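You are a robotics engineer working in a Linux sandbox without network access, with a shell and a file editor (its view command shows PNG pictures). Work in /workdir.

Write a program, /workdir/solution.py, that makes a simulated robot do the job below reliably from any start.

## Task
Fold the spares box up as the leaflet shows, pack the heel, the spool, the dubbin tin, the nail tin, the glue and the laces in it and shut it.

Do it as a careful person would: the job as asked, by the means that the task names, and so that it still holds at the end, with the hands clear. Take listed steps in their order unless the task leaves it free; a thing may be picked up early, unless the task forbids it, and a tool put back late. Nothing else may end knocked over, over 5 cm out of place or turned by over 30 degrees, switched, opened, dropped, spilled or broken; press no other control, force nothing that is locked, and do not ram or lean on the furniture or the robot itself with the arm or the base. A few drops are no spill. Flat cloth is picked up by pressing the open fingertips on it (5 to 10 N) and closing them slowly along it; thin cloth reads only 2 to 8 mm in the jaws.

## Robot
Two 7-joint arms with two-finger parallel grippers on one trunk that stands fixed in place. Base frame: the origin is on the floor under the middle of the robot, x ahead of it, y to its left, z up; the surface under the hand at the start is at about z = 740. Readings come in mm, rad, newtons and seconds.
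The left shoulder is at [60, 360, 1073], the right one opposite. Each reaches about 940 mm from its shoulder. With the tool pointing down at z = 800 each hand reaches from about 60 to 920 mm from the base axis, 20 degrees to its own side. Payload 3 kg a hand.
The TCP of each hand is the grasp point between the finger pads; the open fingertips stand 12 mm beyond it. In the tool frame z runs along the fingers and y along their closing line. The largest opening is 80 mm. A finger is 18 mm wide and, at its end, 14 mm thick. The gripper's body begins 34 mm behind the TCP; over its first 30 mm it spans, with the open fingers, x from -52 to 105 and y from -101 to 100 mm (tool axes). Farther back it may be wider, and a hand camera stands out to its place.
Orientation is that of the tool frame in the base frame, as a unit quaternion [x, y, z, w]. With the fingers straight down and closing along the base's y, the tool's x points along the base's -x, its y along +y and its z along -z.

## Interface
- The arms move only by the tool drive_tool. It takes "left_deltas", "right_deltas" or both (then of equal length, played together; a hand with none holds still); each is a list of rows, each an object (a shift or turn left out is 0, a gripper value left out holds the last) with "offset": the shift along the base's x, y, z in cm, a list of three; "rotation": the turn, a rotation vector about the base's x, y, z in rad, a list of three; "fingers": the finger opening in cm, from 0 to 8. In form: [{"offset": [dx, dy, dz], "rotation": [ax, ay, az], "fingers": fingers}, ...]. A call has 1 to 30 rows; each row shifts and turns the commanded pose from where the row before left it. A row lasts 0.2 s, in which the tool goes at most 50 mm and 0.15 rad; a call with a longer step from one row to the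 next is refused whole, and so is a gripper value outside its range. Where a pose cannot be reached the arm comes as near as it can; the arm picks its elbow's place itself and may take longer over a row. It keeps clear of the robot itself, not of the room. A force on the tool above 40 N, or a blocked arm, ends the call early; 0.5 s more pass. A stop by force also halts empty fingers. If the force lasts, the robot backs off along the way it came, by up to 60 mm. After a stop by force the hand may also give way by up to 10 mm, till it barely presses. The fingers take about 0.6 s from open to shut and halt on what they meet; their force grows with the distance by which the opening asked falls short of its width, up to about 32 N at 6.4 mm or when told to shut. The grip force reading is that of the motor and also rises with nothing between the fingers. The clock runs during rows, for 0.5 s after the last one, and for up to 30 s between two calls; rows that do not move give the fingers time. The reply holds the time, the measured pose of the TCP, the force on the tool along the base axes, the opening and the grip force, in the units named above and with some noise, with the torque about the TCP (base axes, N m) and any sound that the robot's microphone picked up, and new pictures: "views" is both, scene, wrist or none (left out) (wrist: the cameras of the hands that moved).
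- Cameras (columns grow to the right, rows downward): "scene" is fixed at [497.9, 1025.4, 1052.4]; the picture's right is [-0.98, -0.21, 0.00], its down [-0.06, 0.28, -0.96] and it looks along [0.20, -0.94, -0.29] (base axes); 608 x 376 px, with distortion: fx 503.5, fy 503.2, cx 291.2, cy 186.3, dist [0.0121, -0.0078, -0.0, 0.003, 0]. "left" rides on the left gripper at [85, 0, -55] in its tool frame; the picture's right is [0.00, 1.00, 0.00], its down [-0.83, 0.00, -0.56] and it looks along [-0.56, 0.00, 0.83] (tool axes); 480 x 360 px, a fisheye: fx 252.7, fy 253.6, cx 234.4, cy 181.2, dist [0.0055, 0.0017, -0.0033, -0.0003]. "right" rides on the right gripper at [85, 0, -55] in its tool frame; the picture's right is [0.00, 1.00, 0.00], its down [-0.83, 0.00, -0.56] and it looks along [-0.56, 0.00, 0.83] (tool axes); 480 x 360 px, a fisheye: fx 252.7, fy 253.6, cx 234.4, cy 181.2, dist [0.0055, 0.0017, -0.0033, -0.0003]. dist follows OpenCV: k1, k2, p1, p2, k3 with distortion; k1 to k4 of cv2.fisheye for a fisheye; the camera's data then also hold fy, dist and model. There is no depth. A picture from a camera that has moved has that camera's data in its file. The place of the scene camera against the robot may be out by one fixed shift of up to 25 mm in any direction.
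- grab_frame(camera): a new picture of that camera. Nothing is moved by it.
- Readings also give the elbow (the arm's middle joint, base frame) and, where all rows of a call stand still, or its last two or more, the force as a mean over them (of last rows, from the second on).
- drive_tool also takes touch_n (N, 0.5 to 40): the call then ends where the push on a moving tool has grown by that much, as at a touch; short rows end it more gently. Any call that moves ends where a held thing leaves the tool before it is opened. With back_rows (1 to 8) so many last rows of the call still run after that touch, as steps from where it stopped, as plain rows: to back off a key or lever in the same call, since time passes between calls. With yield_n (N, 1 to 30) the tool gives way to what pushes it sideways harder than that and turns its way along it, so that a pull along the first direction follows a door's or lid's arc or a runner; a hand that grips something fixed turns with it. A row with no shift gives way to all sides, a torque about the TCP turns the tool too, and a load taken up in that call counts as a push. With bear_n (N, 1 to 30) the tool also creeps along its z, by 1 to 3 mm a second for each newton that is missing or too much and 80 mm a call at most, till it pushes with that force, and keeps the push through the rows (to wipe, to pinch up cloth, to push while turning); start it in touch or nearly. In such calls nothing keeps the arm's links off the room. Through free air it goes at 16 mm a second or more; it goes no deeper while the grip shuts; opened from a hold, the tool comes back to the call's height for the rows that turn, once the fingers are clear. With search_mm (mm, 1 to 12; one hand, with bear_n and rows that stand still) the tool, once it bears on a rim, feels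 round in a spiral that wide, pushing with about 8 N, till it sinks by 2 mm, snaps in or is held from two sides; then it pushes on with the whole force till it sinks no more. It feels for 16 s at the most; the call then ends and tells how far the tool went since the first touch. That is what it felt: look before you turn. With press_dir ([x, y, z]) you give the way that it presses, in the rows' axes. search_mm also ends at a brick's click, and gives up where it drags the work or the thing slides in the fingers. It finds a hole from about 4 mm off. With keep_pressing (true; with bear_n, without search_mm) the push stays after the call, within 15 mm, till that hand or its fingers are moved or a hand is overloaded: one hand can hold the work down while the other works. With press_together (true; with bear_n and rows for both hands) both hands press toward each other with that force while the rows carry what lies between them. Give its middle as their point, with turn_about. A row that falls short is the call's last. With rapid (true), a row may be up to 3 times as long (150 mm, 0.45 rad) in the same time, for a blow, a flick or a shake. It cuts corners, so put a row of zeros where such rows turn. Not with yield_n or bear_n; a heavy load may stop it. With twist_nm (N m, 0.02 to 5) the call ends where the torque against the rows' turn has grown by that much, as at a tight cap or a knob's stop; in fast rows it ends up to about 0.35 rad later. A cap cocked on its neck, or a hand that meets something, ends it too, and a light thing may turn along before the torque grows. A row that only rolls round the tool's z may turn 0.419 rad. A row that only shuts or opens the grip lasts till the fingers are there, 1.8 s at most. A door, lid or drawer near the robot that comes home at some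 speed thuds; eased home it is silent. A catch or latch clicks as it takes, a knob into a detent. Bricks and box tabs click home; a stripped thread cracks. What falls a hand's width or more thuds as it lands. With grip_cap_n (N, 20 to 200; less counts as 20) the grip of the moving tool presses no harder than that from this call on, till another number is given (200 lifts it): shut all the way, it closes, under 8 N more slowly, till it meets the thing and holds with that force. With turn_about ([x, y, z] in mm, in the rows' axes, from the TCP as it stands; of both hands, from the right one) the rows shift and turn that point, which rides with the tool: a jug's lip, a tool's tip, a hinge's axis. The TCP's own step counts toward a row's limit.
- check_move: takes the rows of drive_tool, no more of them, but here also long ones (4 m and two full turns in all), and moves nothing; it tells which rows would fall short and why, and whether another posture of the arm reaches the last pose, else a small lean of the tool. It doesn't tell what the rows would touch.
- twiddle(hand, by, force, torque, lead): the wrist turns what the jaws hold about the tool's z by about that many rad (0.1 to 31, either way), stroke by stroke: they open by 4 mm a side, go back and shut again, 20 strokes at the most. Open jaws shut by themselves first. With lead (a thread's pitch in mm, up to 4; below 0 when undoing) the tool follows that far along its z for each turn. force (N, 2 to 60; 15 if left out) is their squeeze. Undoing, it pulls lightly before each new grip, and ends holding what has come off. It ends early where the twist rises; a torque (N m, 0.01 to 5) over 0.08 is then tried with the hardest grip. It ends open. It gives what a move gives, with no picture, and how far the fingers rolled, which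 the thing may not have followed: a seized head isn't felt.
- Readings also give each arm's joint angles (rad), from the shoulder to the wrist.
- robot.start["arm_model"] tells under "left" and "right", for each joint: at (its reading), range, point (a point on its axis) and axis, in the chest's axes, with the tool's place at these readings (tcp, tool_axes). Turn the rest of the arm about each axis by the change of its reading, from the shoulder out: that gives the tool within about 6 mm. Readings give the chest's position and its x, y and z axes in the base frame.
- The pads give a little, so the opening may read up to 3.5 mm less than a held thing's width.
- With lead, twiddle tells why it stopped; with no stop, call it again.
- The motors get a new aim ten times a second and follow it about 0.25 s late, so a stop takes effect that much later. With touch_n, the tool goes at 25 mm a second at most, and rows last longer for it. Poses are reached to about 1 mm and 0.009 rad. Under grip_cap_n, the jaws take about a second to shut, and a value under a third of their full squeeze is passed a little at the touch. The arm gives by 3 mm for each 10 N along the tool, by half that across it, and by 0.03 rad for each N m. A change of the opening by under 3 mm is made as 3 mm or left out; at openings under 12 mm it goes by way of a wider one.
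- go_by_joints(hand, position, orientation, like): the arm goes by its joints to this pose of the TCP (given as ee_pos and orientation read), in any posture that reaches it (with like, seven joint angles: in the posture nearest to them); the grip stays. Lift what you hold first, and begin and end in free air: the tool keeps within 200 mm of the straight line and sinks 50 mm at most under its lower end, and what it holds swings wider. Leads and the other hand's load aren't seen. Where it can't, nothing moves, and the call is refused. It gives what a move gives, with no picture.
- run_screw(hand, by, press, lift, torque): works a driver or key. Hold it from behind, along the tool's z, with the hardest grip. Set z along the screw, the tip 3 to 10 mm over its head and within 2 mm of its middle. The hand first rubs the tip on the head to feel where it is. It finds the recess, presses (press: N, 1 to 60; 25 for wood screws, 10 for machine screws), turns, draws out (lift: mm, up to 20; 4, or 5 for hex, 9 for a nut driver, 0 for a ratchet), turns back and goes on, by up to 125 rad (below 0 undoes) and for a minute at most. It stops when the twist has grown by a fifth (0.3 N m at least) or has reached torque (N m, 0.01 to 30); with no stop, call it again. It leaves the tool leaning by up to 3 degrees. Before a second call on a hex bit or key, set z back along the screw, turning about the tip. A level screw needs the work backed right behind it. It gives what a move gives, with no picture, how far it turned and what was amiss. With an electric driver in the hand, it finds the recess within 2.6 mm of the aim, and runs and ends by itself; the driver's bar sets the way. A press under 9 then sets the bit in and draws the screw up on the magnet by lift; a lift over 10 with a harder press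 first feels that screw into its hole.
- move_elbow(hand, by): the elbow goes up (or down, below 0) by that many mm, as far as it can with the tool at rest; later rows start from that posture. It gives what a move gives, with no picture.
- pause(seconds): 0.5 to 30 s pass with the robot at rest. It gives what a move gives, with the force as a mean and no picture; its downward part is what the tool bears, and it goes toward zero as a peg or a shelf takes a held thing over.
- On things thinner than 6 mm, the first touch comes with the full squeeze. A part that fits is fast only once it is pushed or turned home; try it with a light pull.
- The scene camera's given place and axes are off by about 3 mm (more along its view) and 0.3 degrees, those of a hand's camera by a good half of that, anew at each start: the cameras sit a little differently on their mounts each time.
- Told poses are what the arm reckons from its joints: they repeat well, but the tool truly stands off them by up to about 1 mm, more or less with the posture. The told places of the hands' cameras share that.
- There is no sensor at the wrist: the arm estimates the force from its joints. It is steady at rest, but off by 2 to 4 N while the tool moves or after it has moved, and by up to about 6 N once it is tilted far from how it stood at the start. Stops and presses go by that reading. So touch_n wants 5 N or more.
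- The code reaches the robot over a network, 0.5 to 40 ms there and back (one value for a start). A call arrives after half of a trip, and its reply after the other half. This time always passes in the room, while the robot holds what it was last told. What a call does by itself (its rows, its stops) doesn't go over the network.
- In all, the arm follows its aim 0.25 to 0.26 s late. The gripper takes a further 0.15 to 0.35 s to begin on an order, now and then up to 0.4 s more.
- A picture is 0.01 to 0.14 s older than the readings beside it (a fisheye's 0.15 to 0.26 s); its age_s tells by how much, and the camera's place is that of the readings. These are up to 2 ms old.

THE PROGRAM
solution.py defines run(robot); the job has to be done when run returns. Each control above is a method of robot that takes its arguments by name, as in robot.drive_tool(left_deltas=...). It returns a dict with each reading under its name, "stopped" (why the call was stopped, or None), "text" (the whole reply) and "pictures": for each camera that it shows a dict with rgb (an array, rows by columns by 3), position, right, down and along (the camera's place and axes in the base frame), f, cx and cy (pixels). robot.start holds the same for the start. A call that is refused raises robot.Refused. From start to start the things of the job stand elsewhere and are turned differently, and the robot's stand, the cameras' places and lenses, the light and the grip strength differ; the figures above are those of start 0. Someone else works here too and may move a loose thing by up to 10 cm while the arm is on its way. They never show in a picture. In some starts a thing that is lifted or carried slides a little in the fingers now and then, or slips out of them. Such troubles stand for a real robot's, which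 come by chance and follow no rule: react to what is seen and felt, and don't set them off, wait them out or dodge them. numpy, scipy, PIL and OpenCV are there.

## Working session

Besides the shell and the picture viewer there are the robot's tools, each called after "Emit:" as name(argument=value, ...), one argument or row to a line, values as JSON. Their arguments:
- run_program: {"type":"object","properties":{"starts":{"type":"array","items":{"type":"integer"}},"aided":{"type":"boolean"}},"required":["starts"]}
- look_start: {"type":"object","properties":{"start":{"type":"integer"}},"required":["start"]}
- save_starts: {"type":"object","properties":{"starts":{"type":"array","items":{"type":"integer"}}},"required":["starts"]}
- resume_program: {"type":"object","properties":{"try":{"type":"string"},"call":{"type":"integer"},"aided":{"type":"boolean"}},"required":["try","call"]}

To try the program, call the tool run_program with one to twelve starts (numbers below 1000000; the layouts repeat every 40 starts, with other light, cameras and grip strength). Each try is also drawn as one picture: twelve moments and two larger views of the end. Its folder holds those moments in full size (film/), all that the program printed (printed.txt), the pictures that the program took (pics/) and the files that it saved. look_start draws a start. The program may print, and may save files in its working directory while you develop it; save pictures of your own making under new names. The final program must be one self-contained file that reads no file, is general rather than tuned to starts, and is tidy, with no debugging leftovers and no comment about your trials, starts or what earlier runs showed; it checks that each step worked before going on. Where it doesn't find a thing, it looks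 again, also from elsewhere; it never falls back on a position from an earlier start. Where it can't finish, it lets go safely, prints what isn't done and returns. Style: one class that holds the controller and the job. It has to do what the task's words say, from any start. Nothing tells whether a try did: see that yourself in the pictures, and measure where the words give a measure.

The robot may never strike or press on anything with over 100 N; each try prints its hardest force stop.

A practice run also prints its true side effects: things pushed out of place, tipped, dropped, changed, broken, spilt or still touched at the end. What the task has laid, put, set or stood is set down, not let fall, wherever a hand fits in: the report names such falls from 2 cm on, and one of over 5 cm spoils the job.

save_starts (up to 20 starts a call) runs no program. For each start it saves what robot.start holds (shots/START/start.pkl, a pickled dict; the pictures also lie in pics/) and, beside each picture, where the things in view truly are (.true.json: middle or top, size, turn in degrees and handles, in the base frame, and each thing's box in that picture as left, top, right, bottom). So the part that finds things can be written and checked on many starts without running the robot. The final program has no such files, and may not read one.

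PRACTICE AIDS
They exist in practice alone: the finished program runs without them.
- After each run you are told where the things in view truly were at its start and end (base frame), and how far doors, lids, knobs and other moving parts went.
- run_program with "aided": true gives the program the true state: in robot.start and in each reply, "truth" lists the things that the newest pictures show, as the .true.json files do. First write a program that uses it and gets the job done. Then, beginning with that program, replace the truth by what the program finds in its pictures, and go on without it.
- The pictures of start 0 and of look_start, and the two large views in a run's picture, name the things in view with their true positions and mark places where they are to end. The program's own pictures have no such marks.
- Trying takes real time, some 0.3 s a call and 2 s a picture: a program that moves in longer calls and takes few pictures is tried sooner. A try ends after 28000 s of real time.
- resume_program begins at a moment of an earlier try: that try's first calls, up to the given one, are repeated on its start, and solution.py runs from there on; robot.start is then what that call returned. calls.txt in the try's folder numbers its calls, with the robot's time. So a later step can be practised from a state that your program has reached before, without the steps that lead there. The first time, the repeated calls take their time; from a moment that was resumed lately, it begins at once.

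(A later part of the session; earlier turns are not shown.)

```bash
cd /workdir && cat head.py
```

```text
"""Folds the spares box up from its flat blank, packs the six spares and shuts the lid.

Lengths are in mm, angles in degrees. Most poses are given in the box's frame: its origin lies on the
table under the middle of the bottom, u runs away from the robot, v toward the lid and z up.
"""
from contextlib import suppress

import cv2
import numpy as np
from scipy.spatial.transform import Rotation

LEFT, RIGHT = 'left', 'right'
SIDE = {LEFT: 1, RIGHT: -1}
U, V, Z = np.eye(3)
TABLE = 740.0
CARD = 3.0
TIP = 12 * Z
FINGER = 8.5
SHOULDER = {hand: np.array([60.0, 360.0 * side, 1073.0]) for hand, side in SIDE.items()}
UNDER_SHOULDER = SHOULDER[RIGHT] * (1, 1, 0) + TABLE * Z
REACH = 785.0
WRIST, WRIST_OFFSET, WRIST_RANGE = 210.0, 88.0, (207.0, 714.0)
HAND_HULL = np.array([(x, y, -34) for x in (-20, 20) for y in range(-100, 101, 10)]
                     + [(x, y, -115) for x in (-20, 20) for y in (-101, -50, 50, 101)]
                     + [(x, y, z) for x, z in ((95, -48), (110, -77), (-52, -45), (-36, -45)) for y in (-15, 0, 15)]
                     + [(50, 0, -140), (-50, 0, -140), (0, 90, -140), (0, -50, -140)])


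def vec(*parts):
    return np.array(parts, float)


def sin(angle):
    return np.sin(np.radians(angle))


def cos(angle):
    return np.cos(np.radians(angle))


def turn(axis, angle):
    return Rotation.from_rotvec(axis / np.linalg.norm(axis) * np.radians(angle)).as_matrix()


def both_halves(half):
    return half + [(-u, v) for u, v in reversed(half)]


def blank_panels():
    """The blank as it lies flat: for each panel its parent, a point of its crease, the way it points, its outline."""
    tabs = [(105.5, -197.3), (78, -197.3), (75, -200.3), (45, -200.3), (42, -197.3)]
    panels = {
        'bottom': (None, (0, 0), None, both_halves([(111.5, 86.5), (111.5, -86.5)])),
        'front wall': ('bottom', (0, -86.5), -V, both_halves([(111, -86.5), (111, -139.5)])),
        'wall top': ('front wall', (0, -139.5), -V, both_halves([(109, -139.5), (109, -146.5)])),
        'inner wall': ('wall top', (0, -146.5), -V, both_halves([(108, -146.5)] + tabs)),
        'back wall': ('bottom', (0, 86.5), V, both_halves([(111, 86.5), (111, 139.5)])),
        'lid': ('back wall', (0, 139.5), V, both_halves([(107, 139.5), (107, 303)])),
        'flap': ('lid', (0, 303), V, both_halves([(101.5, 303), (90.5, 347.6)])),
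    }
    wing = [(107, 145), (121, 151), (133, 163), (144, 178), (151.5, 197), (151.5, 279.5), (107, 296)]
    ear = [(114.5, 83.3), (162.2, 83.3), (162.2, 123), (152.5, 143), (114.5, 143)]
    side = [(111.5, -84), (164.2, -84), (164.2, 84), (111.5, 84)]
    for name, su in (('near', -1), ('far', 1)):
        panels[f'{name} wing'] = ('lid', (su * 107, 0), su * U, [(su * u, v) for u, v in wing])
        panels[f'{name} side'] = ('bottom', (su * 111.5, 0), su * U, [(su * u, v) for u, v in side])
        for end, sv in (('front', -1), ('back', 1)):
            panels[f'{name} {end} ear'] = (f'{name} side', (0, sv * 83.3), sv * V, [(su * u, sv * v) for u, v in ear])
    return panels


def rim(outline, spacing=9.0):
    """Points along an outline, its corners among them, and the outward normal at each (zero at a corner)."""
    corners = np.array(outline, float)
    following = np.roll(corners, -1, axis=0)
    winding = np.sign(np.sum(corners[:, 0] * following[:, 1] - corners[:, 1] * following[:, 0]))
    points, normals = [], []
    for a, b in zip(corners, following):
        length = np.linalg.norm(b - a)
        count = int(np.ceil(length / spacing))
        for i in range(count):
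            points.append([*(a + (b - a) * i / count), 0])
            normals.append(np.cross([*(b - a), 0], Z) * winding / length * (i > 0))
    return np.array(points), np.array(normals)


PANELS = blank_panels()
RIMS = {name: rim(panel[3]) for name, panel in PANELS.items()}
RIM_ENDS = np.cumsum([len(points) for points, _ in RIMS.values()])[:-1]


def folded(shape):
    """The rims of the folded blank in the base frame: the under face, the upper face and the outward normals."""
    placing, under, upper, normals = {}, [], [], []
    for name, (parent, crease, out, _) in PANELS.items():
        if parent is None:
            axes, origin = turn(Z, shape['yaw']), vec(shape['x'], shape['y'], TABLE)
        else:
            axes, origin = placing[parent]
            hinge, bend = vec(*crease, CARD / 2), turn(vec(out[1], -out[0], 0), shape[name])
            axes, origin = axes @ bend, origin + axes @ (hinge - bend @ hinge)
        placing[name] = axes, origin
        under.append(origin + RIMS[name][0] @ axes.T)
        upper.append(under[-1] + CARD * axes[:, 2])
        normals.append(RIMS[name][1] @ axes.T)
    return np.vstack(under), np.vstack(upper), np.vstack(normals)


def project(picture, points, mount):
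    """Pixels of base-frame points in a hand camera's fisheye picture; mount is the camera's shift and turn."""
    axes = np.array([picture['right'], picture['down'], picture['along']])
    seen = ((points - picture['position']) @ axes.T - mount[:3]) @ Rotation.from_rotvec(np.radians(mount[3:])).as_matrix()
    radius = np.hypot(seen[..., 0], seen[..., 1]) + 1e-9
    angle = np.arctan2(radius, seen[..., 2])
    scale = angle * np.polyval([*picture['dist'][::-1], 1], np.minimum(angle ** 2, 2)) / radius
    return seen[..., :2] * scale[..., None] * (picture['f'], picture['fy']) + (picture['cx'], picture['cy'])


def fill(size, polygons):
    mask = np.zeros(size, np.uint8)
    for polygon in polygons:
        cv2.fillPoly(mask, [np.round(polygon * 8).astype(np.int32)], 1, shift=3)
    return mask > 0


def distance_from(mask):
    """For each cell of the table's map, how far the nearest cell of a mask is."""
    return np.minimum(cv2.distanceTransform((~mask).astype(np.uint8), cv2.DIST_L2, 5), 500) * CELL


def gaps_to(outlines):
    """For each cell of the table's map, how far outside all outlines it is; below zero inside one."""
    mask = fill(MAP.shape[:2], map(cell_of, outlines))
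    return distance_from(mask) - distance_from(~mask)


def cell_of(points):
    """Where points lie in the table's map, as column and row."""
    return (points[..., 1::-1] - MAP[0, 0, 1::-1]) / CELL


def sample(image, pixels):
    pixels = pixels.astype(np.float32)
    return cv2.remap(image.astype(np.float32), pixels[..., 0], pixels[..., 1], cv2.INTER_LINEAR)


def descend(cost, start, steps, halvings):
    """Pattern search over the entries of start that steps names; gives the least cost and where it is."""
    best, least = dict(start), cost(start)
    for level in range(halvings + 1):
        improved = True
        while improved:
            improved = False
            for key, step in steps.items():
                for sign in (1, -1):
                    while True:
                        trial = {**best, key: best[key] + sign * step / 2 ** level}
                        value = cost(trial)
                        if value >= least:
                            break
                        best, least, improved = trial, value, True
    return least, best


CREASES = [name for name in PANELS if name != 'bottom']
TRAY = {'front wall': 90, 'wall top': 88, 'inner wall': 91, 'near side': 89, 'far side': 89,
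        'near front ear': 90, 'far front ear': 90, 'near back ear': 93, 'far back ear': 93}
SPRUNG = {'front wall': 47, 'wall top': 45, 'inner wall': 54, 'near side': 58, 'far side': 58}
CELL = 2.0
MAP = np.dstack([*np.meshgrid(np.arange(240, 1100, CELL), np.arange(-600, 760, CELL), indexing='ij'), np.full((430, 680), TABLE)])


def round_outline(diameter):
    return [(diameter / 2 * cos(angle), diameter / 2 * sin(angle)) for angle in range(0, 360, 20)]


# For each spare, in the order of packing: its outline, the heights between which its colour shows, and its place in the box.
CARTON = [(30, 15), (-30, 15), (-30, -15), (30, -15)]
HEEL = [(26.5, 25), (-7, 25), (-17, 21.5), (-24, 14), (-26.5, 5), (-26.5, -5), (-24, -14), (-17, -21.5), (-7, -25), (26.5, -25)]
SPARES = {
    'heel': (HEEL, (0, 16), (0, 3)),
    'spool': (round_outline(36), (22, 22), (0, -48)),
    'dubbin tin': (round_outline(47), (0, 17), (-51, 48)),
    'nail tin': (round_outline(47), (0, 17), (51, 48)),
    'glue': (CARTON, (0, 18), (-61, -33)),
    'laces': (CARTON, (0, 18), (61, -33)),
}


def footprint(name, place, yaw):
    return place + rim(SPARES[name][0])[0] @ turn(Z, yaw).T


def is_round(name):
    return len(SPARES[name][0]) > len(HEEL)


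def grip_height(name):
    return SPARES[name][1][1] / 2 + 11.5


def fingertips(width):
    """The outlines, in the tool's frame, of the fingertips that stand open around a spare."""
    return [TIP + rim([(x, sign * (width / 2 + y)) for x, y in ((-9, 8), (9, 8), (9, 21), (-9, 21))])[0] for sign in (1, -1)]


def hand_room(obstacles, places, axes, width):
    """For each place, the least gap between the obstacles and the right hand that stands open there around a spare."""
    knuckles = [(x, sign * (width / 2 + 34), -24) for x in (-10, 10) for sign in (1, -1)]
    points = np.vstack([*fingertips(width), knuckles, HAND_HULL]) @ axes.T
    heights = points[:, 2] + places[0, 2] - TABLE
    gaps = [sample(gaps, cell_of(places[:, None] + (points - slope * heights[:, None] * U)[heights < top]).clip(0)).min(axis=1)
            for gaps, top, slope in obstacles]
    return np.minimum(np.min(gaps, axis=0), 5 * heights.min())


def hand_range(places, axes):
    """For each place, by how much the right arm's wrist is inside the range that it covers with ease."""
    distance = np.linalg.norm((places - WRIST * axes[:, 2] - UNDER_SHOULDER)[:, :2], axis=1)
    return np.minimum(distance - 320, REACH + 5 - distance)


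def posture(yaw, lean=0, toward=U):
    """Fingers down. At yaw 0 the jaws close along v and the camera faces the robot; the hand's top leans toward."""
    return turn(np.cross(Z, toward), lean) @ turn(Z, yaw) @ np.diag([-1.0, 1.0, -1.0])


def within_reach(hand, place, axes):
    """The tool's axes at a base-frame place, leant as little as it takes for the arm to get there."""
    for lean in sorted(range(-20, 21), key=abs):
        leant = turn(np.cross(Z, place - SHOULDER[hand]), lean) @ axes
        x, y, z = (place - SHOULDER[hand]) @ leant
        if WRIST_RANGE[0] < np.hypot(z - WRIST, np.hypot(x, y) - WRIST_OFFSET) < WRIST_RANGE[1]:
            return leant
    return axes


def at(point, axes, part=TIP):
    """The tool's pose that puts a part of the hand at a point."""
    return point - axes @ part, axes


def arc(crease, out, angle, radius, under=0.0):
    """A point of a panel that pointed along out and is folded up by angle, so far under its middle plane."""
    return crease + (out * cos(angle) + Z * sin(angle)) * radius + (out * sin(angle) - Z * cos(angle)) * under


def pad(point, out, opening):
    """The pose with the outer pad's lower edge at a point, tilted just enough for that edge to bite."""
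    return at(point, posture(0, 4.2, out), TIP + posture(0).T @ out * opening / 2)


def flank(point, out, yaw, lean):
    """The pose with the inner flank of the shut fingertips at a point, the hand leaning out."""
    return at(point, posture(yaw, lean, out), TIP - posture(yaw).T @ out * FINGER)


def wedge(crease, out, length, yaw, angle, lean, reach):
    """The pose in which the fingers' flank carries a panel at an angle, their tips reaching so far past its edge."""
    if angle + lean >= 90:
        return flank(arc(crease, out, angle, length - reach, CARD / 2), out, yaw, lean)
    return flank(arc(crease, out, angle, length, CARD / 2) - (out * sin(lean) + Z * cos(lean)) * reach, out, yaw, lean)


def shifted(pose, shift):
    return pose[0] + shift, pose[1]


EAR, WALL, LID, TUCK = 59.7, 53.0, 163.5, 44.5
BACK_CREASE = vec(0, 86.5, 1.5)
LID_CREASE = BACK_CREASE + WALL * Z


def under_lid(back, lid, lean, reach):
    """The left hand's pose that carries the lid's end while the back wall and the lid are folded by these angles."""
    return wedge(arc(BACK_CREASE, V, back, WALL), V, LID, -90, back + lid, lean, reach)


def on_lid(gape, radius, yaw, lean, opening=0):
    """The left hand's pose and opening with a fingertip on the lid, which gapes by that angle."""
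    axes = posture(yaw, lean, V)
    across = (-opening / 2 - 11, -opening / 2) if yaw == 0 else (-11, 11)
    corners = [axes @ vec(x, y, TIP[2]) for x in (-FINGER, FINGER) for y in across]
    lowest = min(corners, key=lambda corner: corner @ (V * sin(gape) + Z * cos(gape)))
    return (arc(LID_CREASE, V, 180 - gape, radius, CARD / 2) - lowest) * (0, 1, 1), axes, opening


def astride(gape, play=1.0):
    """As on_lid, with the other finger behind the back wall, so that the box can't be pushed away."""
    poses = [on_lid(gape, 60, 0, np.interp(gape, (0, 28), (28, 42)), opening) for opening in np.arange(30, 80.1, 0.5)]
    return min(poses, key=lambda pose: abs((pose[0] + pose[1] @ (TIP + V * pose[2] / 2))[1] - 88 - play))


def on_flap(gape, angle, radius=30):
    """The right hand's pose with its fingertips on the flap's outside."""
    return flank(arc(arc(LID_CREASE, V, 180 - gape, LID), V, 180 - gape + angle, radius, CARD / 2), -V, 90, 25)
```

```bash
cd /workdir && cat motion.py vision.py
```

```text
class BoxPacker:
    def __init__(self, robot):
        self.robot = robot
        self.reading = robot.start
        self.origin, self.axes = TABLE * Z, np.eye(3)
        self.aim = {hand: self.measured(hand) for hand in SIDE}
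        self.pressing = set()
        self.pinches = {}
        self.clicks = 0
        self.grey = {}
        self.mount = {hand: np.zeros(6) for hand in SIDE}
        self.shape = None
        self.settled = set()
        self.places = {}
        self.holding = None
        self.table_edge = self.leaflet = self.clutter = None

    # Moving

    def measured(self, hand):
        return np.array(self.reading[f'{hand}_ee_pos']), Rotation.from_quat(self.reading[f'{hand}_orientation']).as_matrix()

    def to_base(self, pose):
        return self.origin + self.axes @ pose[0], self.axes @ pose[1]

    def to_box(self, pose):
        return self.axes.T @ (pose[0] - self.origin), self.axes.T @ pose[1]

    def pose(self, hand):
        return self.to_box(self.aim[hand])

    def force(self, hand):
        return self.axes.T @ self.reading[f'{hand}_ft_force']

    def opening(self, hand):
        return self.reading[f'{hand}_width']

    def missed(self, hand):
        """By how much the hand is off its aim, beyond what the arm gives under its load."""
        (place, axes), (aimed, aimed_axes) = self.measured(hand), self.aim[hand]
        off = np.linalg.norm(place - aimed) + 80 * Rotation.from_matrix(axes @ aimed_axes.T).magnitude()
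        return off - 0.7 * np.linalg.norm(self.force(hand))

    def cut_up(self, stations, pace, swing):
        """Cuts the way through stations into rows. Either gives each hand a base-frame place, axes and an opening or None."""
        rows, last = [], dict(self.aim)
        for station in stations:
            legs = {hand: (place - last[hand][0], Rotation.from_matrix(within_reach(hand, place, axes) @ last[hand][1].T).as_rotvec(), jaws)
                    for hand, (place, axes, jaws) in station.items()}
            count = max(1, *(int(np.ceil(max(np.linalg.norm(shift) / pace, np.linalg.norm(spin) / swing)))
                             for shift, spin, _ in legs.values()))
            rows += [{hand: (last[hand][0] + shift * share, Rotation.from_rotvec(spin * share).as_matrix() @ last[hand][1], jaws)
                      for hand, (shift, spin, jaws) in legs.items()} for share in np.arange(1, count + 1) / count]
            last = rows[-1]
        return rows

    def drive(self, ways, pace=45.0, swing=0.14, jaws=None, rest=0, **options):
        """Takes each hand through its poses, at pace mm and swing rad a row. Tells whether a touch ended the move."""
        stations = [{hand: (*self.to_base(pose), (*pose, jaws)[2]) for hand, pose in zip(ways, poses)} for poses in zip(*ways.values())]
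        rows = self.cut_up(stations, pace, swing)
        still = all(np.allclose(rows[-1][hand][0], self.aim[hand][0]) for hand in ways)
        rows += rows[-1:] * rest
        while rows:
            deltas = {f'{hand}_deltas': [] for hand in ways}
            for row in rows[:30]:
                for hand, (place, axes, opening) in row.items():
                    delta = {'offset': list((place - self.aim[hand][0]) / 10),
                             'rotation': list(Rotation.from_matrix(axes @ self.aim[hand][1].T).as_rotvec())}
                    if opening is not None:
                        delta['fingers'] = opening / 10
                    deltas[f'{hand}_deltas'].append(delta)
                    self.aim[hand] = place, axes
            self.reading = self.robot.drive_tool(**deltas, **options)
            self.clicks += (self.reading.get('heard') or '').count('click')
            stop = self.reading['stopped']
            missed = {hand: self.missed(hand) for hand in set(ways) - self.pressing if not still}
            self.aim.update({hand: self.measured(hand) for hand in ways if stop or 'bear_n' in options or missed.get(hand, 0) > 4})
            if not stop:
                if max(missed.values(), default=0) > 14:
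                    raise RuntimeError(f'the {max(missed, key=missed.get)} hand fell short of its pose')
                rows = rows[30:]
            elif 'touch_n' in options and 'the force on the tool' in stop:
                return True
            elif 'left the tool' in stop and self.holding:
                name, self.holding = self.holding[0], None
                raise RuntimeError(f'the {name} slipped out')
            elif 'left the tool' in stop and not set(self.pinches) & set(ways):
                rows = self.cut_up(rows[int(stop.split('row ')[1].split()[0]):], pace, swing)
            else:
                raise RuntimeError(stop)
        return False

    def move(self, hand, *poses, **options):
        return self.drive({hand: poses}, **options)

    def shift(self, hand, shift, **options):
        return self.move(hand, shifted(self.pose(hand), shift), **options)

    def stay(self, hand, rows, **options):
        self.shift(hand, 0, rest=rows, **options)

    def travel(self, goals, height=130.0, **options):
        """Takes hands up, across and down to their goals. A lone hand crosses in its own lane, clear of the other."""
        for hand in self.pressing & set(goals):
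            self.release(hand)
        ways = {}
        for hand, (place, axes) in goals.items():
            start, start_axes = self.pose(hand)
            top, side = max(height, place[2]), SIDE[hand]
            yaws = [(np.degrees(np.arctan2(-each[1, 0], -each[0, 0])) + 180 + 45 * side) % 360 - 180 - 45 * side
                    for each in (start_axes, axes)]
            if abs(yaws[1] - yaws[0]) > 120:
                halfway = posture(np.mean(yaws))
            else:
                halfway = Rotation.from_matrix([start_axes, axes]).mean().as_matrix()
            begin, end = vec(*start[:2], max(top, start[2])), vec(*place[:2], top)
            corners = [begin.copy(), end.copy()]
            if len(goals) == 1 and np.linalg.norm((place - start)[:2]) > 70 and abs(place[0] - start[0]) > 40:
                lane = side * self.pose(LEFT if hand == RIGHT else RIGHT)[0][1] + 260
                for corner in corners:
                    corner[1] = side * max(lane, side * corner[1])
            way = [(begin, start_axes, None), (corners[0], start_axes), (sum(corners) / 2, halfway), (corners[1], axes), (end, axes), (place, axes)]
            ways[hand] = way
        moving = [i for i in range(6) if i in (2, 3, 5) or any(
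            np.linalg.norm(way[i][0] - (way[i - 1] if i else self.pose(hand))[0]) > 1 for hand, way in ways.items())]
        self.drive({hand: [way[i] for i in moving] for hand, way in ways.items()}, **options)

    def press(self, hand, newtons):
        """Bears straight down and keeps the push up while the other hand works."""
        self.stay(hand, 3, bear_n=newtons, keep_pressing=True, press_dir=[0, 0, -1])
        self.pressing.add(hand)

    def release(self, hand, way=30 * Z):
        self.shift(hand, way, rest=1)
        self.aim[hand] = self.measured(hand)
        self.pressing.discard(hand)

    def pinch(self, hand, pose):
        """Grips an upright panel from above, and notes where so that it can be put back."""
        self.travel({hand: pose}, jaws=34)
        self.stay(hand, 3, jaws=0, grip_cap_n=200)
        self.pinches[hand] = pose
        if self.opening(hand) < 1.5:
            raise RuntimeError('the card is not between the fingers')

    def let_go(self, hand):
        self.stay(hand, 3, jaws=34)
        del self.pinches[hand]
        self.shift(hand, 85 * Z)

    def untwist(self, hand):
        """Brings an elbow that has crept round back over its arm, the hand staying where it is."""
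        angles = self.reading[f'{hand}_joint angles']
        if abs(angles[2]) > 0.45:
            like = [angles[0] + angles[2], 0, 0, angles[3], 0, angles[5], angles[6]]
            with suppress(self.robot.Refused):
                self.reading = self.robot.go_by_joints(hand=hand, position=self.reading[f'{hand}_ee_pos'],
                                                       orientation=self.reading[f'{hand}_orientation'], like=like)
                self.aim[hand] = self.measured(hand)

    def back_off(self, hand):
        """Eases the fingers, draws them back along themselves and lifts the hand to its own side."""
        with suppress(RuntimeError):
            if hand in self.pressing:
                self.release(hand)
            self.stay(hand, 3, jaws=min(self.opening(hand) + 10, 80))
            self.shift(hand, -self.pose(hand)[1][:, 2] * 60, pace=12)
        with suppress(RuntimeError):
            self.shift(hand, V * SIDE[hand] * 40 + Z * max(150 - self.pose(hand)[0][2], 0))

    def withdraw(self):
        """Puts back what is held, and draws both hands out from under any panel and up."""
        if self.holding and self.opening(RIGHT) > 12:
            with suppress(RuntimeError):
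                self.travel({RIGHT: shifted(self.holding[1], 30 * Z)}, height=95, pace=30)
                self.move(RIGHT, shifted(self.holding[1], -2 * Z), pace=4, touch_n=6)
        self.holding = None
        for hand in sorted(SIDE, key=lambda each: each in self.pressing or each in self.pinches):
            if hand in self.pinches:
                if self.opening(hand) > 1.5:
                    with suppress(RuntimeError):
                        self.move(hand, self.pinches[hand], pace=6, swing=0.03)
                with suppress(RuntimeError):
                    self.let_go(hand)
            if self.pose(hand)[0][2] < 125:
                self.back_off(hand)
        self.pressing.clear()

    # Seeing

    def develop(self, hand, reply):
        """A hand camera's picture with its colours taken against the table's grey and the hand itself masked out."""
        picture = dict(reply['pictures'][hand], hand=hand)
        rgb = cv2.GaussianBlur(picture['rgb'].astype(np.float32), (0, 0), 0.8) + 6
        red, green, blue = np.log(rgb).transpose(2, 0, 1)
        hue = np.dstack([red - blue, green - (red + blue) / 2])
        axes = np.array([picture['right'], picture['down'], picture['along']])
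        rows, columns = np.indices(red.shape)
        clear = np.hypot((columns - picture['cx']) / picture['f'], (rows - picture['cy']) / picture['fy']) < 1.0
        half = self.reading[f'{hand}_width'] / 2
        fingers = [[(x, sign * (half + y), z) for x in (-13, 13) for y, z in ((-2, 14), (14, 14), (30, -22), (30, -36), (-2, -36))]
                   for sign in (1, -1)]
        body = [(22, y, -31) for y in range(-110, 111, 10)] + [(22, y, -80) for y in range(110, -111, -10)]
        view = np.array([[0, 1, 0], [-0.83, 0, -0.56], [-0.56, 0, 0.83]])
        parts = [project(picture, picture['position'] + (np.array(part) - (85, 0, -55)) @ view.T @ axes, np.zeros(6))
                 for part in (*fingers, body)]
        clear &= ~fill(red.shape, [cv2.convexHull(part.astype(np.float32))[:, 0] for part in parts[:2]] + parts[2:])
        if hand not in self.grey:
            grey = vec(-0.1, 0.02)
            for reach in (0.2, 0.16, 0.12, 0.08, 0.08):
                grey = np.median(hue[clear & (np.linalg.norm(hue - grey, axis=2) < reach)], axis=0)
            self.grey[hand] = grey
        warm, tint = (hue - self.grey[hand]).transpose(2, 0, 1)
        picture.update(clear=clear, warm=warm, tint=tint, light=(red + green + blue) / 3,
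                       brown=rgb[..., 0] - rgb[..., 2] * np.exp(self.grey[hand][0]),
                       card=(warm > 0.28) & (warm < 1.0) & (np.abs(tint - 0.08 * warm) < 0.1))
        return picture

    def pixels(self, picture, points):
        return project(picture, points, self.mount[picture['hand']])

    def mismatch(self, pictures, shape):
        """The share by which the folded blank's silhouette and the card in the pictures differ."""
        under, upper, _ = folded(shape)
        wrong = seen = 0
        for picture in pictures:
            card, clear = picture['card'][::2, ::2], picture['clear'][::2, ::2]
            drawn = fill(card.shape, np.split(self.pixels(picture, (under + upper) / 2) / 2, RIM_ENDS))
            wrong += np.count_nonzero((drawn ^ card) & clear)
            seen += np.count_nonzero(card & clear)
        return wrong / max(seen, 1)

    def outline_matches(self, picture, shape, reach):
        """Pairs the silhouette's points with the card's edge nearby: point numbers, normals and pixels found."""
        under, upper, normals = folded(shape)
        low, high = self.pixels(picture, under), self.pixels(picture, upper)
        drawn = fill(picture['card'].shape, np.split(low, RIM_ENDS) + np.split(high, RIM_ENDS))
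        along = np.vstack([np.roll(part, -1, axis=0) - part for part in np.split(high, RIM_ENDS)])
        across = along[:, ::-1] * (1, -1) / (np.linalg.norm(along, axis=1, keepdims=True) + 1e-9)
        across *= np.sign(np.sum(across * (self.pixels(picture, upper + normals) - high), axis=1, keepdims=True))
        on_top = np.sum((high - low) * across, axis=1) > 0
        steps = np.arange(-reach - 2, reach + 2.1, 0.5)
        lines = np.where(on_top[:, None], high, low)[:, None] + steps[:, None] * across[:, None]
        brown, card = sample(picture['brown'], lines), sample(picture['card'], lines)
        drop = (brown[:, 2:-6] - brown[:, 6:-2]) * (card[:, :-8] > 0.5) * (card[:, 8:] < 0.5)
        weight = np.maximum(drop - 0.6 * drop.max(axis=1, keepdims=True), 0)
        offset = weight @ steps[4:-4] / (weight.sum(axis=1) + 1e-9)
        good = (normals.any(axis=1) & (drop.max(axis=1) > 6) & (sample(picture['clear'], lines).min(axis=1) > 0.9)
                & (sample(drawn, lines)[:, steps >= 2.5].max(axis=1) < 0.5))
        found = lines[:, len(steps) // 2] + offset[:, None] * across
        return np.flatnonzero(good) + len(under) * on_top[good], across[good], found[good]

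    def refine(self, pictures, shape, creases, calibrate=False):
        """Least squares on the silhouette's edges for the box's place, the named creases and the cameras' mounts."""
        keys = ['x', 'y', 'yaw', *creases]
        first = np.concatenate([[shape[key] for key in keys], self.mount[LEFT], self.mount[RIGHT]])
        spread = np.concatenate([[20, 20, 5], [8] * len(creases), 2 * ([3, 3, 4, 0.4, 0.4, 0.4] if calibrate else [1e-3] * 6)])
        count = len(first) if calibrate else len(keys)

        def unpack(values):
            return {**shape, **dict(zip(keys, values))}, {LEFT: values[-12:-6], RIGHT: values[-6:]}

        def misses(values, matches):
            trial, mount = unpack(values)
            points = np.vstack(folded(trial)[:2])
            return np.concatenate([np.sum((project(picture, points[index], mount[picture['hand']]) - found) * across, axis=1)
                                   for picture, (index, across, found) in zip(pictures, matches)])

        values = first.copy()
        for reach in (9, 9, 6, 4, 3, 3) if calibrate else (6, 4, 3, 3):
            matches = [self.outline_matches(picture, unpack(values)[0], reach) for picture in pictures]
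            miss = misses(values, matches)
            slope = np.array([misses(values + 0.05 * step, matches) - miss for step in np.eye(len(values))[:count]]).T / 0.05
            weighted = slope.T / (1 + (4 * miss / reach) ** 2) / 4
            firmness = spread[:count] ** -2.0
            values[:count] -= np.linalg.solve(weighted @ slope + np.diag(firmness), weighted @ miss + firmness * (values - first)[:count])
            self.mount = unpack(values.copy())[1]
        return unpack(values)[0], misses(values, matches)

    def top_view(self, picture, image):
        """An image laid out on the table's map."""
        return sample(image, self.pixels(picture, MAP))

    def first_guess(self, pictures):
        """The flat blank's rough place, from the largest patch of card on the table."""
        card = sum(self.top_view(picture, picture['card'] & picture['clear']) for picture in pictures) > 0.5
        count, labels, stats, _ = cv2.connectedComponentsWithStats(card.astype(np.uint8))
        if count < 2:
            return None
        middle = MAP[labels == 1 + np.argmax(stats[1:, cv2.CC_STAT_AREA])].mean(axis=0)
        guesses = [dict(dict.fromkeys(CREASES, 0.0), x=middle[0] + 55 * sin(yaw), y=middle[1] - 55 * cos(yaw), yaw=yaw)
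                   for yaw in range(-160, 181, 20)]
        guesses.sort(key=lambda guess: self.mismatch(pictures, guess))
        fits = [descend(lambda shape: self.mismatch(pictures, shape), guess, {'x': 16, 'y': 16, 'yaw': 6}, 3) for guess in guesses[:3]]
        return min(fits, key=lambda fit: fit[0])[1]

    def photograph(self, views, jaws=0):
        """Takes the hands to their views, each a base-frame place and a yaw, and a picture from each."""
        goals = {hand: self.to_box((vec(x, y, TABLE + z), posture(yaw))) for hand, (x, y, z, yaw) in views.items()}
        self.travel(goals, jaws=jaws, rest=2)
        for hand in views:
            self.untwist(hand)
        return [self.develop(hand, self.robot.grab_frame(camera=hand)) for hand in views]

    def photograph_box(self, shape, aside=0):
        x = np.clip(shape['x'], 480, 600) + aside
        behind, height = (300, 270) if shape['inner wall'] > 70 else (240, 230)
        return self.photograph({LEFT: (x, shape['y'] + behind, height, -90), RIGHT: (x, shape['y'] - 200, 230, 90)})

    def adopt(self, shape, misses):
        """Takes a fitted shape as the box's, if enough of its outline was found where it should be."""
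        if len(misses) < 90 or np.median(np.abs(misses)) > 0.8:
            return False
        self.shape, self.origin, self.axes = shape, vec(shape['x'], shape['y'], TABLE), turn(Z, shape['yaw'])
        return True

    def locate(self, expected, *others):
        """Finds the box's place and its creases' angles. The last step should have made expected, or else one of others."""
        hoped = {**self.shape, **expected}
        creases = [name for name in CREASES if name in expected or abs(self.shape[name]) > 4 and name not in self.settled]
        steps = {'x': 4, 'y': 4, 'yaw': 2, **dict.fromkeys(creases, 8)}
        for aside in (0, -60, 60):
            pictures = self.photograph_box(hoped, aside)
            fits = []
            for guess in (hoped, self.shape, *({**self.shape, **other} for other in others)):
                def cost(shape):
                    strain = sum(abs(shape[name] - guess[name]) + 20 * max(-4 - shape[name], 0) for name in creases)
                    return self.mismatch(pictures, shape) + 1e-4 * strain
                fits.append(descend(cost, descend(cost, guess, {'x': 16, 'y': 16, 'yaw': 6}, 1)[1], steps, 2))
            shape, misses = self.refine(pictures, min(fits, key=lambda fit: fit[0])[1], creases)
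            if self.adopt(shape, misses):
                return pictures
            hoped = {**hoped, 'x': shape['x'], 'y': shape['y'], 'yaw': shape['yaw']}
        raise RuntimeError("the box can't be made out")

    def survey(self):
        """Finds the blank, the table's edge, the leaflet and the spares, and calibrates both cameras on the blank."""
        first = [self.develop(hand, self.robot.start) for hand in SIDE]
        pictures = first
        for aside in (0, -60, 60):
            guess = self.first_guess(pictures)
            x, y = (min(guess['x'], 600), guess['y']) if guess else (550, 200)
            wide = self.photograph({LEFT: (x - 40 + aside, y + 60, 260, 0), RIGHT: (560 + aside, -300, 300, 90)}, jaws=80)
            pictures = wide
            guess = self.first_guess(wide)
            if guess:
                pictures = wide + self.photograph_box(guess, aside)
                if self.adopt(*self.refine(pictures, guess, [], calibrate=True)):
                    break
        else:
            raise RuntimeError("the blank can't be found")
        self.map_table(*wide)
        for name in SPARES:
            self.spot(name, [wide[1], pictures[3], first[1], wide[0]])
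        self.map_clutter(wide[1])

    def level_view(self, picture):
        """A picture's channels laid out on the table's map, with the local medians of light and warmth."""
        if 'level' not in picture:
            view = {key: self.top_view(picture, picture[key]) for key in ('light', 'warm', 'tint')}
            seen = view['seen'] = self.top_view(picture, picture['clear']) > 0.9
            for key in ('light', 'warm'):
                middle = np.median(view[key][seen])
                coarse = np.clip(np.where(seen, view[key] - middle, 0) * 80 + 128, 0, 255).astype(np.uint8)
                view[f'usual {key}'] = (cv2.medianBlur(coarse, 61) - 128.0) / 80 + middle
            picture['level'] = view
        return picture['level']

    def map_table(self, left, right):
        """The table's front edge and the ground that the leaflet stands on."""
        view = self.level_view(right)
        strip = (MAP[0, :, 1] > -420) & (MAP[0, :, 1] < -120)
        step = sum(np.median(np.abs(view[key][4:, strip] - view[key][:-4, strip]), axis=1) for key in ('light', 'warm'))
        step *= (MAP[2:-2, 0, 0] < self.shape['x'] - 100) & (view['seen'][2:-2, strip].mean(axis=1) > 0.6)
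        self.table_edge = MAP[np.flatnonzero(step > np.clip(0.5 * step.max(), 0.06, 0.12)).max(initial=0), 0, 0]

        evidence = []
        for view in map(self.level_view, (left, right)):
            rise = cv2.filter2D(view['light'], -1, np.sign(np.arange(-6.0, 7))[:, None] / 6)
            plain = cv2.erode((view['seen'] & (view['warm'] < 0.28)).astype(np.uint8), np.ones((9, 1)))
            evidence.append(np.where(plain, np.clip(rise, 0, 0.4) - 0.06, np.nan))
        evidence = np.nan_to_num(np.fmax(*evidence))
        behind = (MAP[..., 0] > self.shape['x'] + 150) & (np.abs(MAP[..., 1] - self.shape['y']) < 150)
        fits = []
        for yaw in range(-20, 21, 2):
            end = 105 * vec(cos(yaw), -sin(yaw))
            line = cv2.line(np.zeros((211, 211)), *(tuple(int(round(105 + sign * part)) for part in end) for sign in (1, -1)), 1)
            score = np.where(behind, cv2.filter2D(evidence, -1, line), 0)
            fits.append((score.max(), yaw, MAP.reshape(-1, 3)[score.argmax()]))
        _, yaw, middle = max(fits, key=lambda fit: fit[0])
        self.leaflet = (middle[:2] + np.array([(0, 215), (0, -215), (300, -215), (300, 215)]) @ turn(Z, yaw)[:2, :2].T).astype(np.float32)

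    def map_clutter(self, picture):
        """Marks what isn't free table, the spares apart: other things, the next table and what can't be seen."""
        view = self.level_view(picture)
        odd = (np.abs(view['light'] - view['usual light']) > 0.2) | (np.abs(view['warm'] - view['usual warm']) > 0.12)
        for place, _ in self.places.values():
            odd &= np.linalg.norm(MAP - place, axis=2) > 55
        off_table = (view['usual warm'] < -0.17) | (MAP[..., 0] < self.table_edge)
        self.clutter = odd | ~view['seen'] | (distance_from(off_table) < 12)

    def likeness(self, name, view):
        """How strongly each cell of a level view shows a spare's colour; about 1 at the spare's rim."""
        warm, tint, contrast = view['warm'], view['tint'], view['light'] - view['usual light']
        ruddy = cv2.blur(0.08 * warm - tint, (3, 3))
        return view['seen'] * {
            'heel': np.minimum(ruddy / 0.026, -contrast / 0.1) * (np.abs(warm - 0.15) < 0.2) * (cv2.dilate(ruddy, np.ones((9, 9))) < 0.13),
            'glue': np.minimum(warm / 0.7, tint / 0.2),
            'laces': -warm / 0.3,
            'dubbin tin': tint / 0.13 * (warm < 0.35),
            'nail tin': -tint / 0.12 * (warm > 0.3),
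            'spool': contrast / 0.2 * (np.abs(warm - 0.1) < 0.2) * (np.abs(tint) < 0.08),
        }[name]

    def fit_spare(self, name, picture, cells):
        """Fits a spare's silhouette to a patch of the map: the share that differs, its place and its yaw."""
        outline, heights = np.array(SPARES[name][0], float), SPARES[name][1]
        camera = picture['position'] + self.mount[picture['hand']][:3] @ [picture['right'], picture['down'], picture['along']]
        above, corner = camera[2] - TABLE, cells.mean(axis=0) - 60
        patch = fill((120, 120), [cv2.convexHull((cells - corner).astype(np.float32))[:, 0]])
        valid = sample(self.level_view(picture)['seen'], (np.dstack(np.indices((120, 120))) + corner[::-1] - MAP[0, 0, 1::-1]) / CELL) > 0.5

        def differ(fit):
            points = outline @ turn(Z, fit['yaw'])[:2, :2].T + (fit['x'], fit['y']) - camera[:2]
            points = np.vstack([points * above / (above - z) for z in heights]) + camera[:2] - corner
            drawn = fill(patch.shape, [cv2.convexHull(points.astype(np.float32))[:, 0]])
            return (np.count_nonzero((drawn ^ patch) & valid) + 0.2 * np.count_nonzero(drawn & ~valid)) / np.count_nonzero(drawn | patch)

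        x, y = camera[:2] + (corner + 60 - camera[:2]) * (1 - np.mean(heights) / above)
        guesses = sorted(({'x': x, 'y': y, 'yaw': yaw} for yaw in range(0, 360, 15)), key=differ)
        share, fit = min((descend(differ, guess, {'x': 2, 'y': 2, 'yaw': 8}, 2) for guess in guesses[:4 if name == 'heel' else 1]),
                         key=lambda fit: fit[0])
        return share, vec(fit['x'], fit['y'], TABLE), fit['yaw']

    def find(self, name, picture):
        """The patch of a spare's colour on the work table that has its shape best, as fit_spare gives it."""
        view = self.level_view(picture)
        likeness = self.likeness(name, view)
        area = cv2.contourArea(np.array(SPARES[name][0], np.float32)) / CELL ** 2
        fits = [(1.0, None, 0.0)]
        for level in (0.7, 1.0, 1.3):
            mask = cv2.morphologyEx((likeness > level).astype(np.uint8), cv2.MORPH_CLOSE, np.ones((5, 5)))
            _, labels, stats, _ = cv2.connectedComponentsWithStats(mask)
            for label in np.flatnonzero((stats[:, cv2.CC_STAT_AREA] > 0.4 * area) & (stats[:, cv2.CC_STAT_AREA] < 2.5 * area)):
                patch = labels == label
                middle = MAP[patch].mean(axis=0)
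                on_table = middle[0] > self.table_edge and np.median(view['usual warm'][patch]) > -0.17
                if on_table and cv2.pointPolygonTest(self.leaflet, tuple(middle[:2]), False) < 0:
                    fits.append(self.fit_spare(name, picture, MAP[patch][:, :2]))
        return min(fits, key=lambda fit: fit[0])

    def spot(self, name, pictures):
        """Notes where the pictures show a spare, and tells whether they do."""
        share, place, yaw = min((self.find(name, picture) for picture in pictures), key=lambda fit: fit[0])
        if share < 0.2:
            self.places[name] = place, yaw
        return share < 0.2

    def view_of(self, place, height):
        """The right hand's view of a place, drawn in to where the arm reaches."""
        offset = place - UNDER_SHOULDER
        x, y, _ = UNDER_SHOULDER + offset * min(1, (REACH - 30) / np.linalg.norm(offset))
        return {RIGHT: (min(x, self.leaflet[:, 0].min() - 70), y, height, 90)}

    def sight(self, name):
        """Finds a spare from close above. Where it isn't any more, the right hand searches the table."""
        lookouts = [vec(x, y, TABLE) for y in (-250, -50, -400) for x in (self.table_edge + 100, self.table_edge + 320)]
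        for _ in range(len(lookouts) + 3):
            if name in self.places:
                before = self.places.pop(name)[0]
                if self.spot(name, self.photograph(self.view_of(before, 130), jaws=80)):
                    if np.linalg.norm(self.places[name][0] - before) < 30:
                        return
            elif lookouts:
                self.spot(name, self.photograph(self.view_of(lookouts.pop(0), 280), jaws=80))
        raise RuntimeError(f"the {name} can't be found")
```

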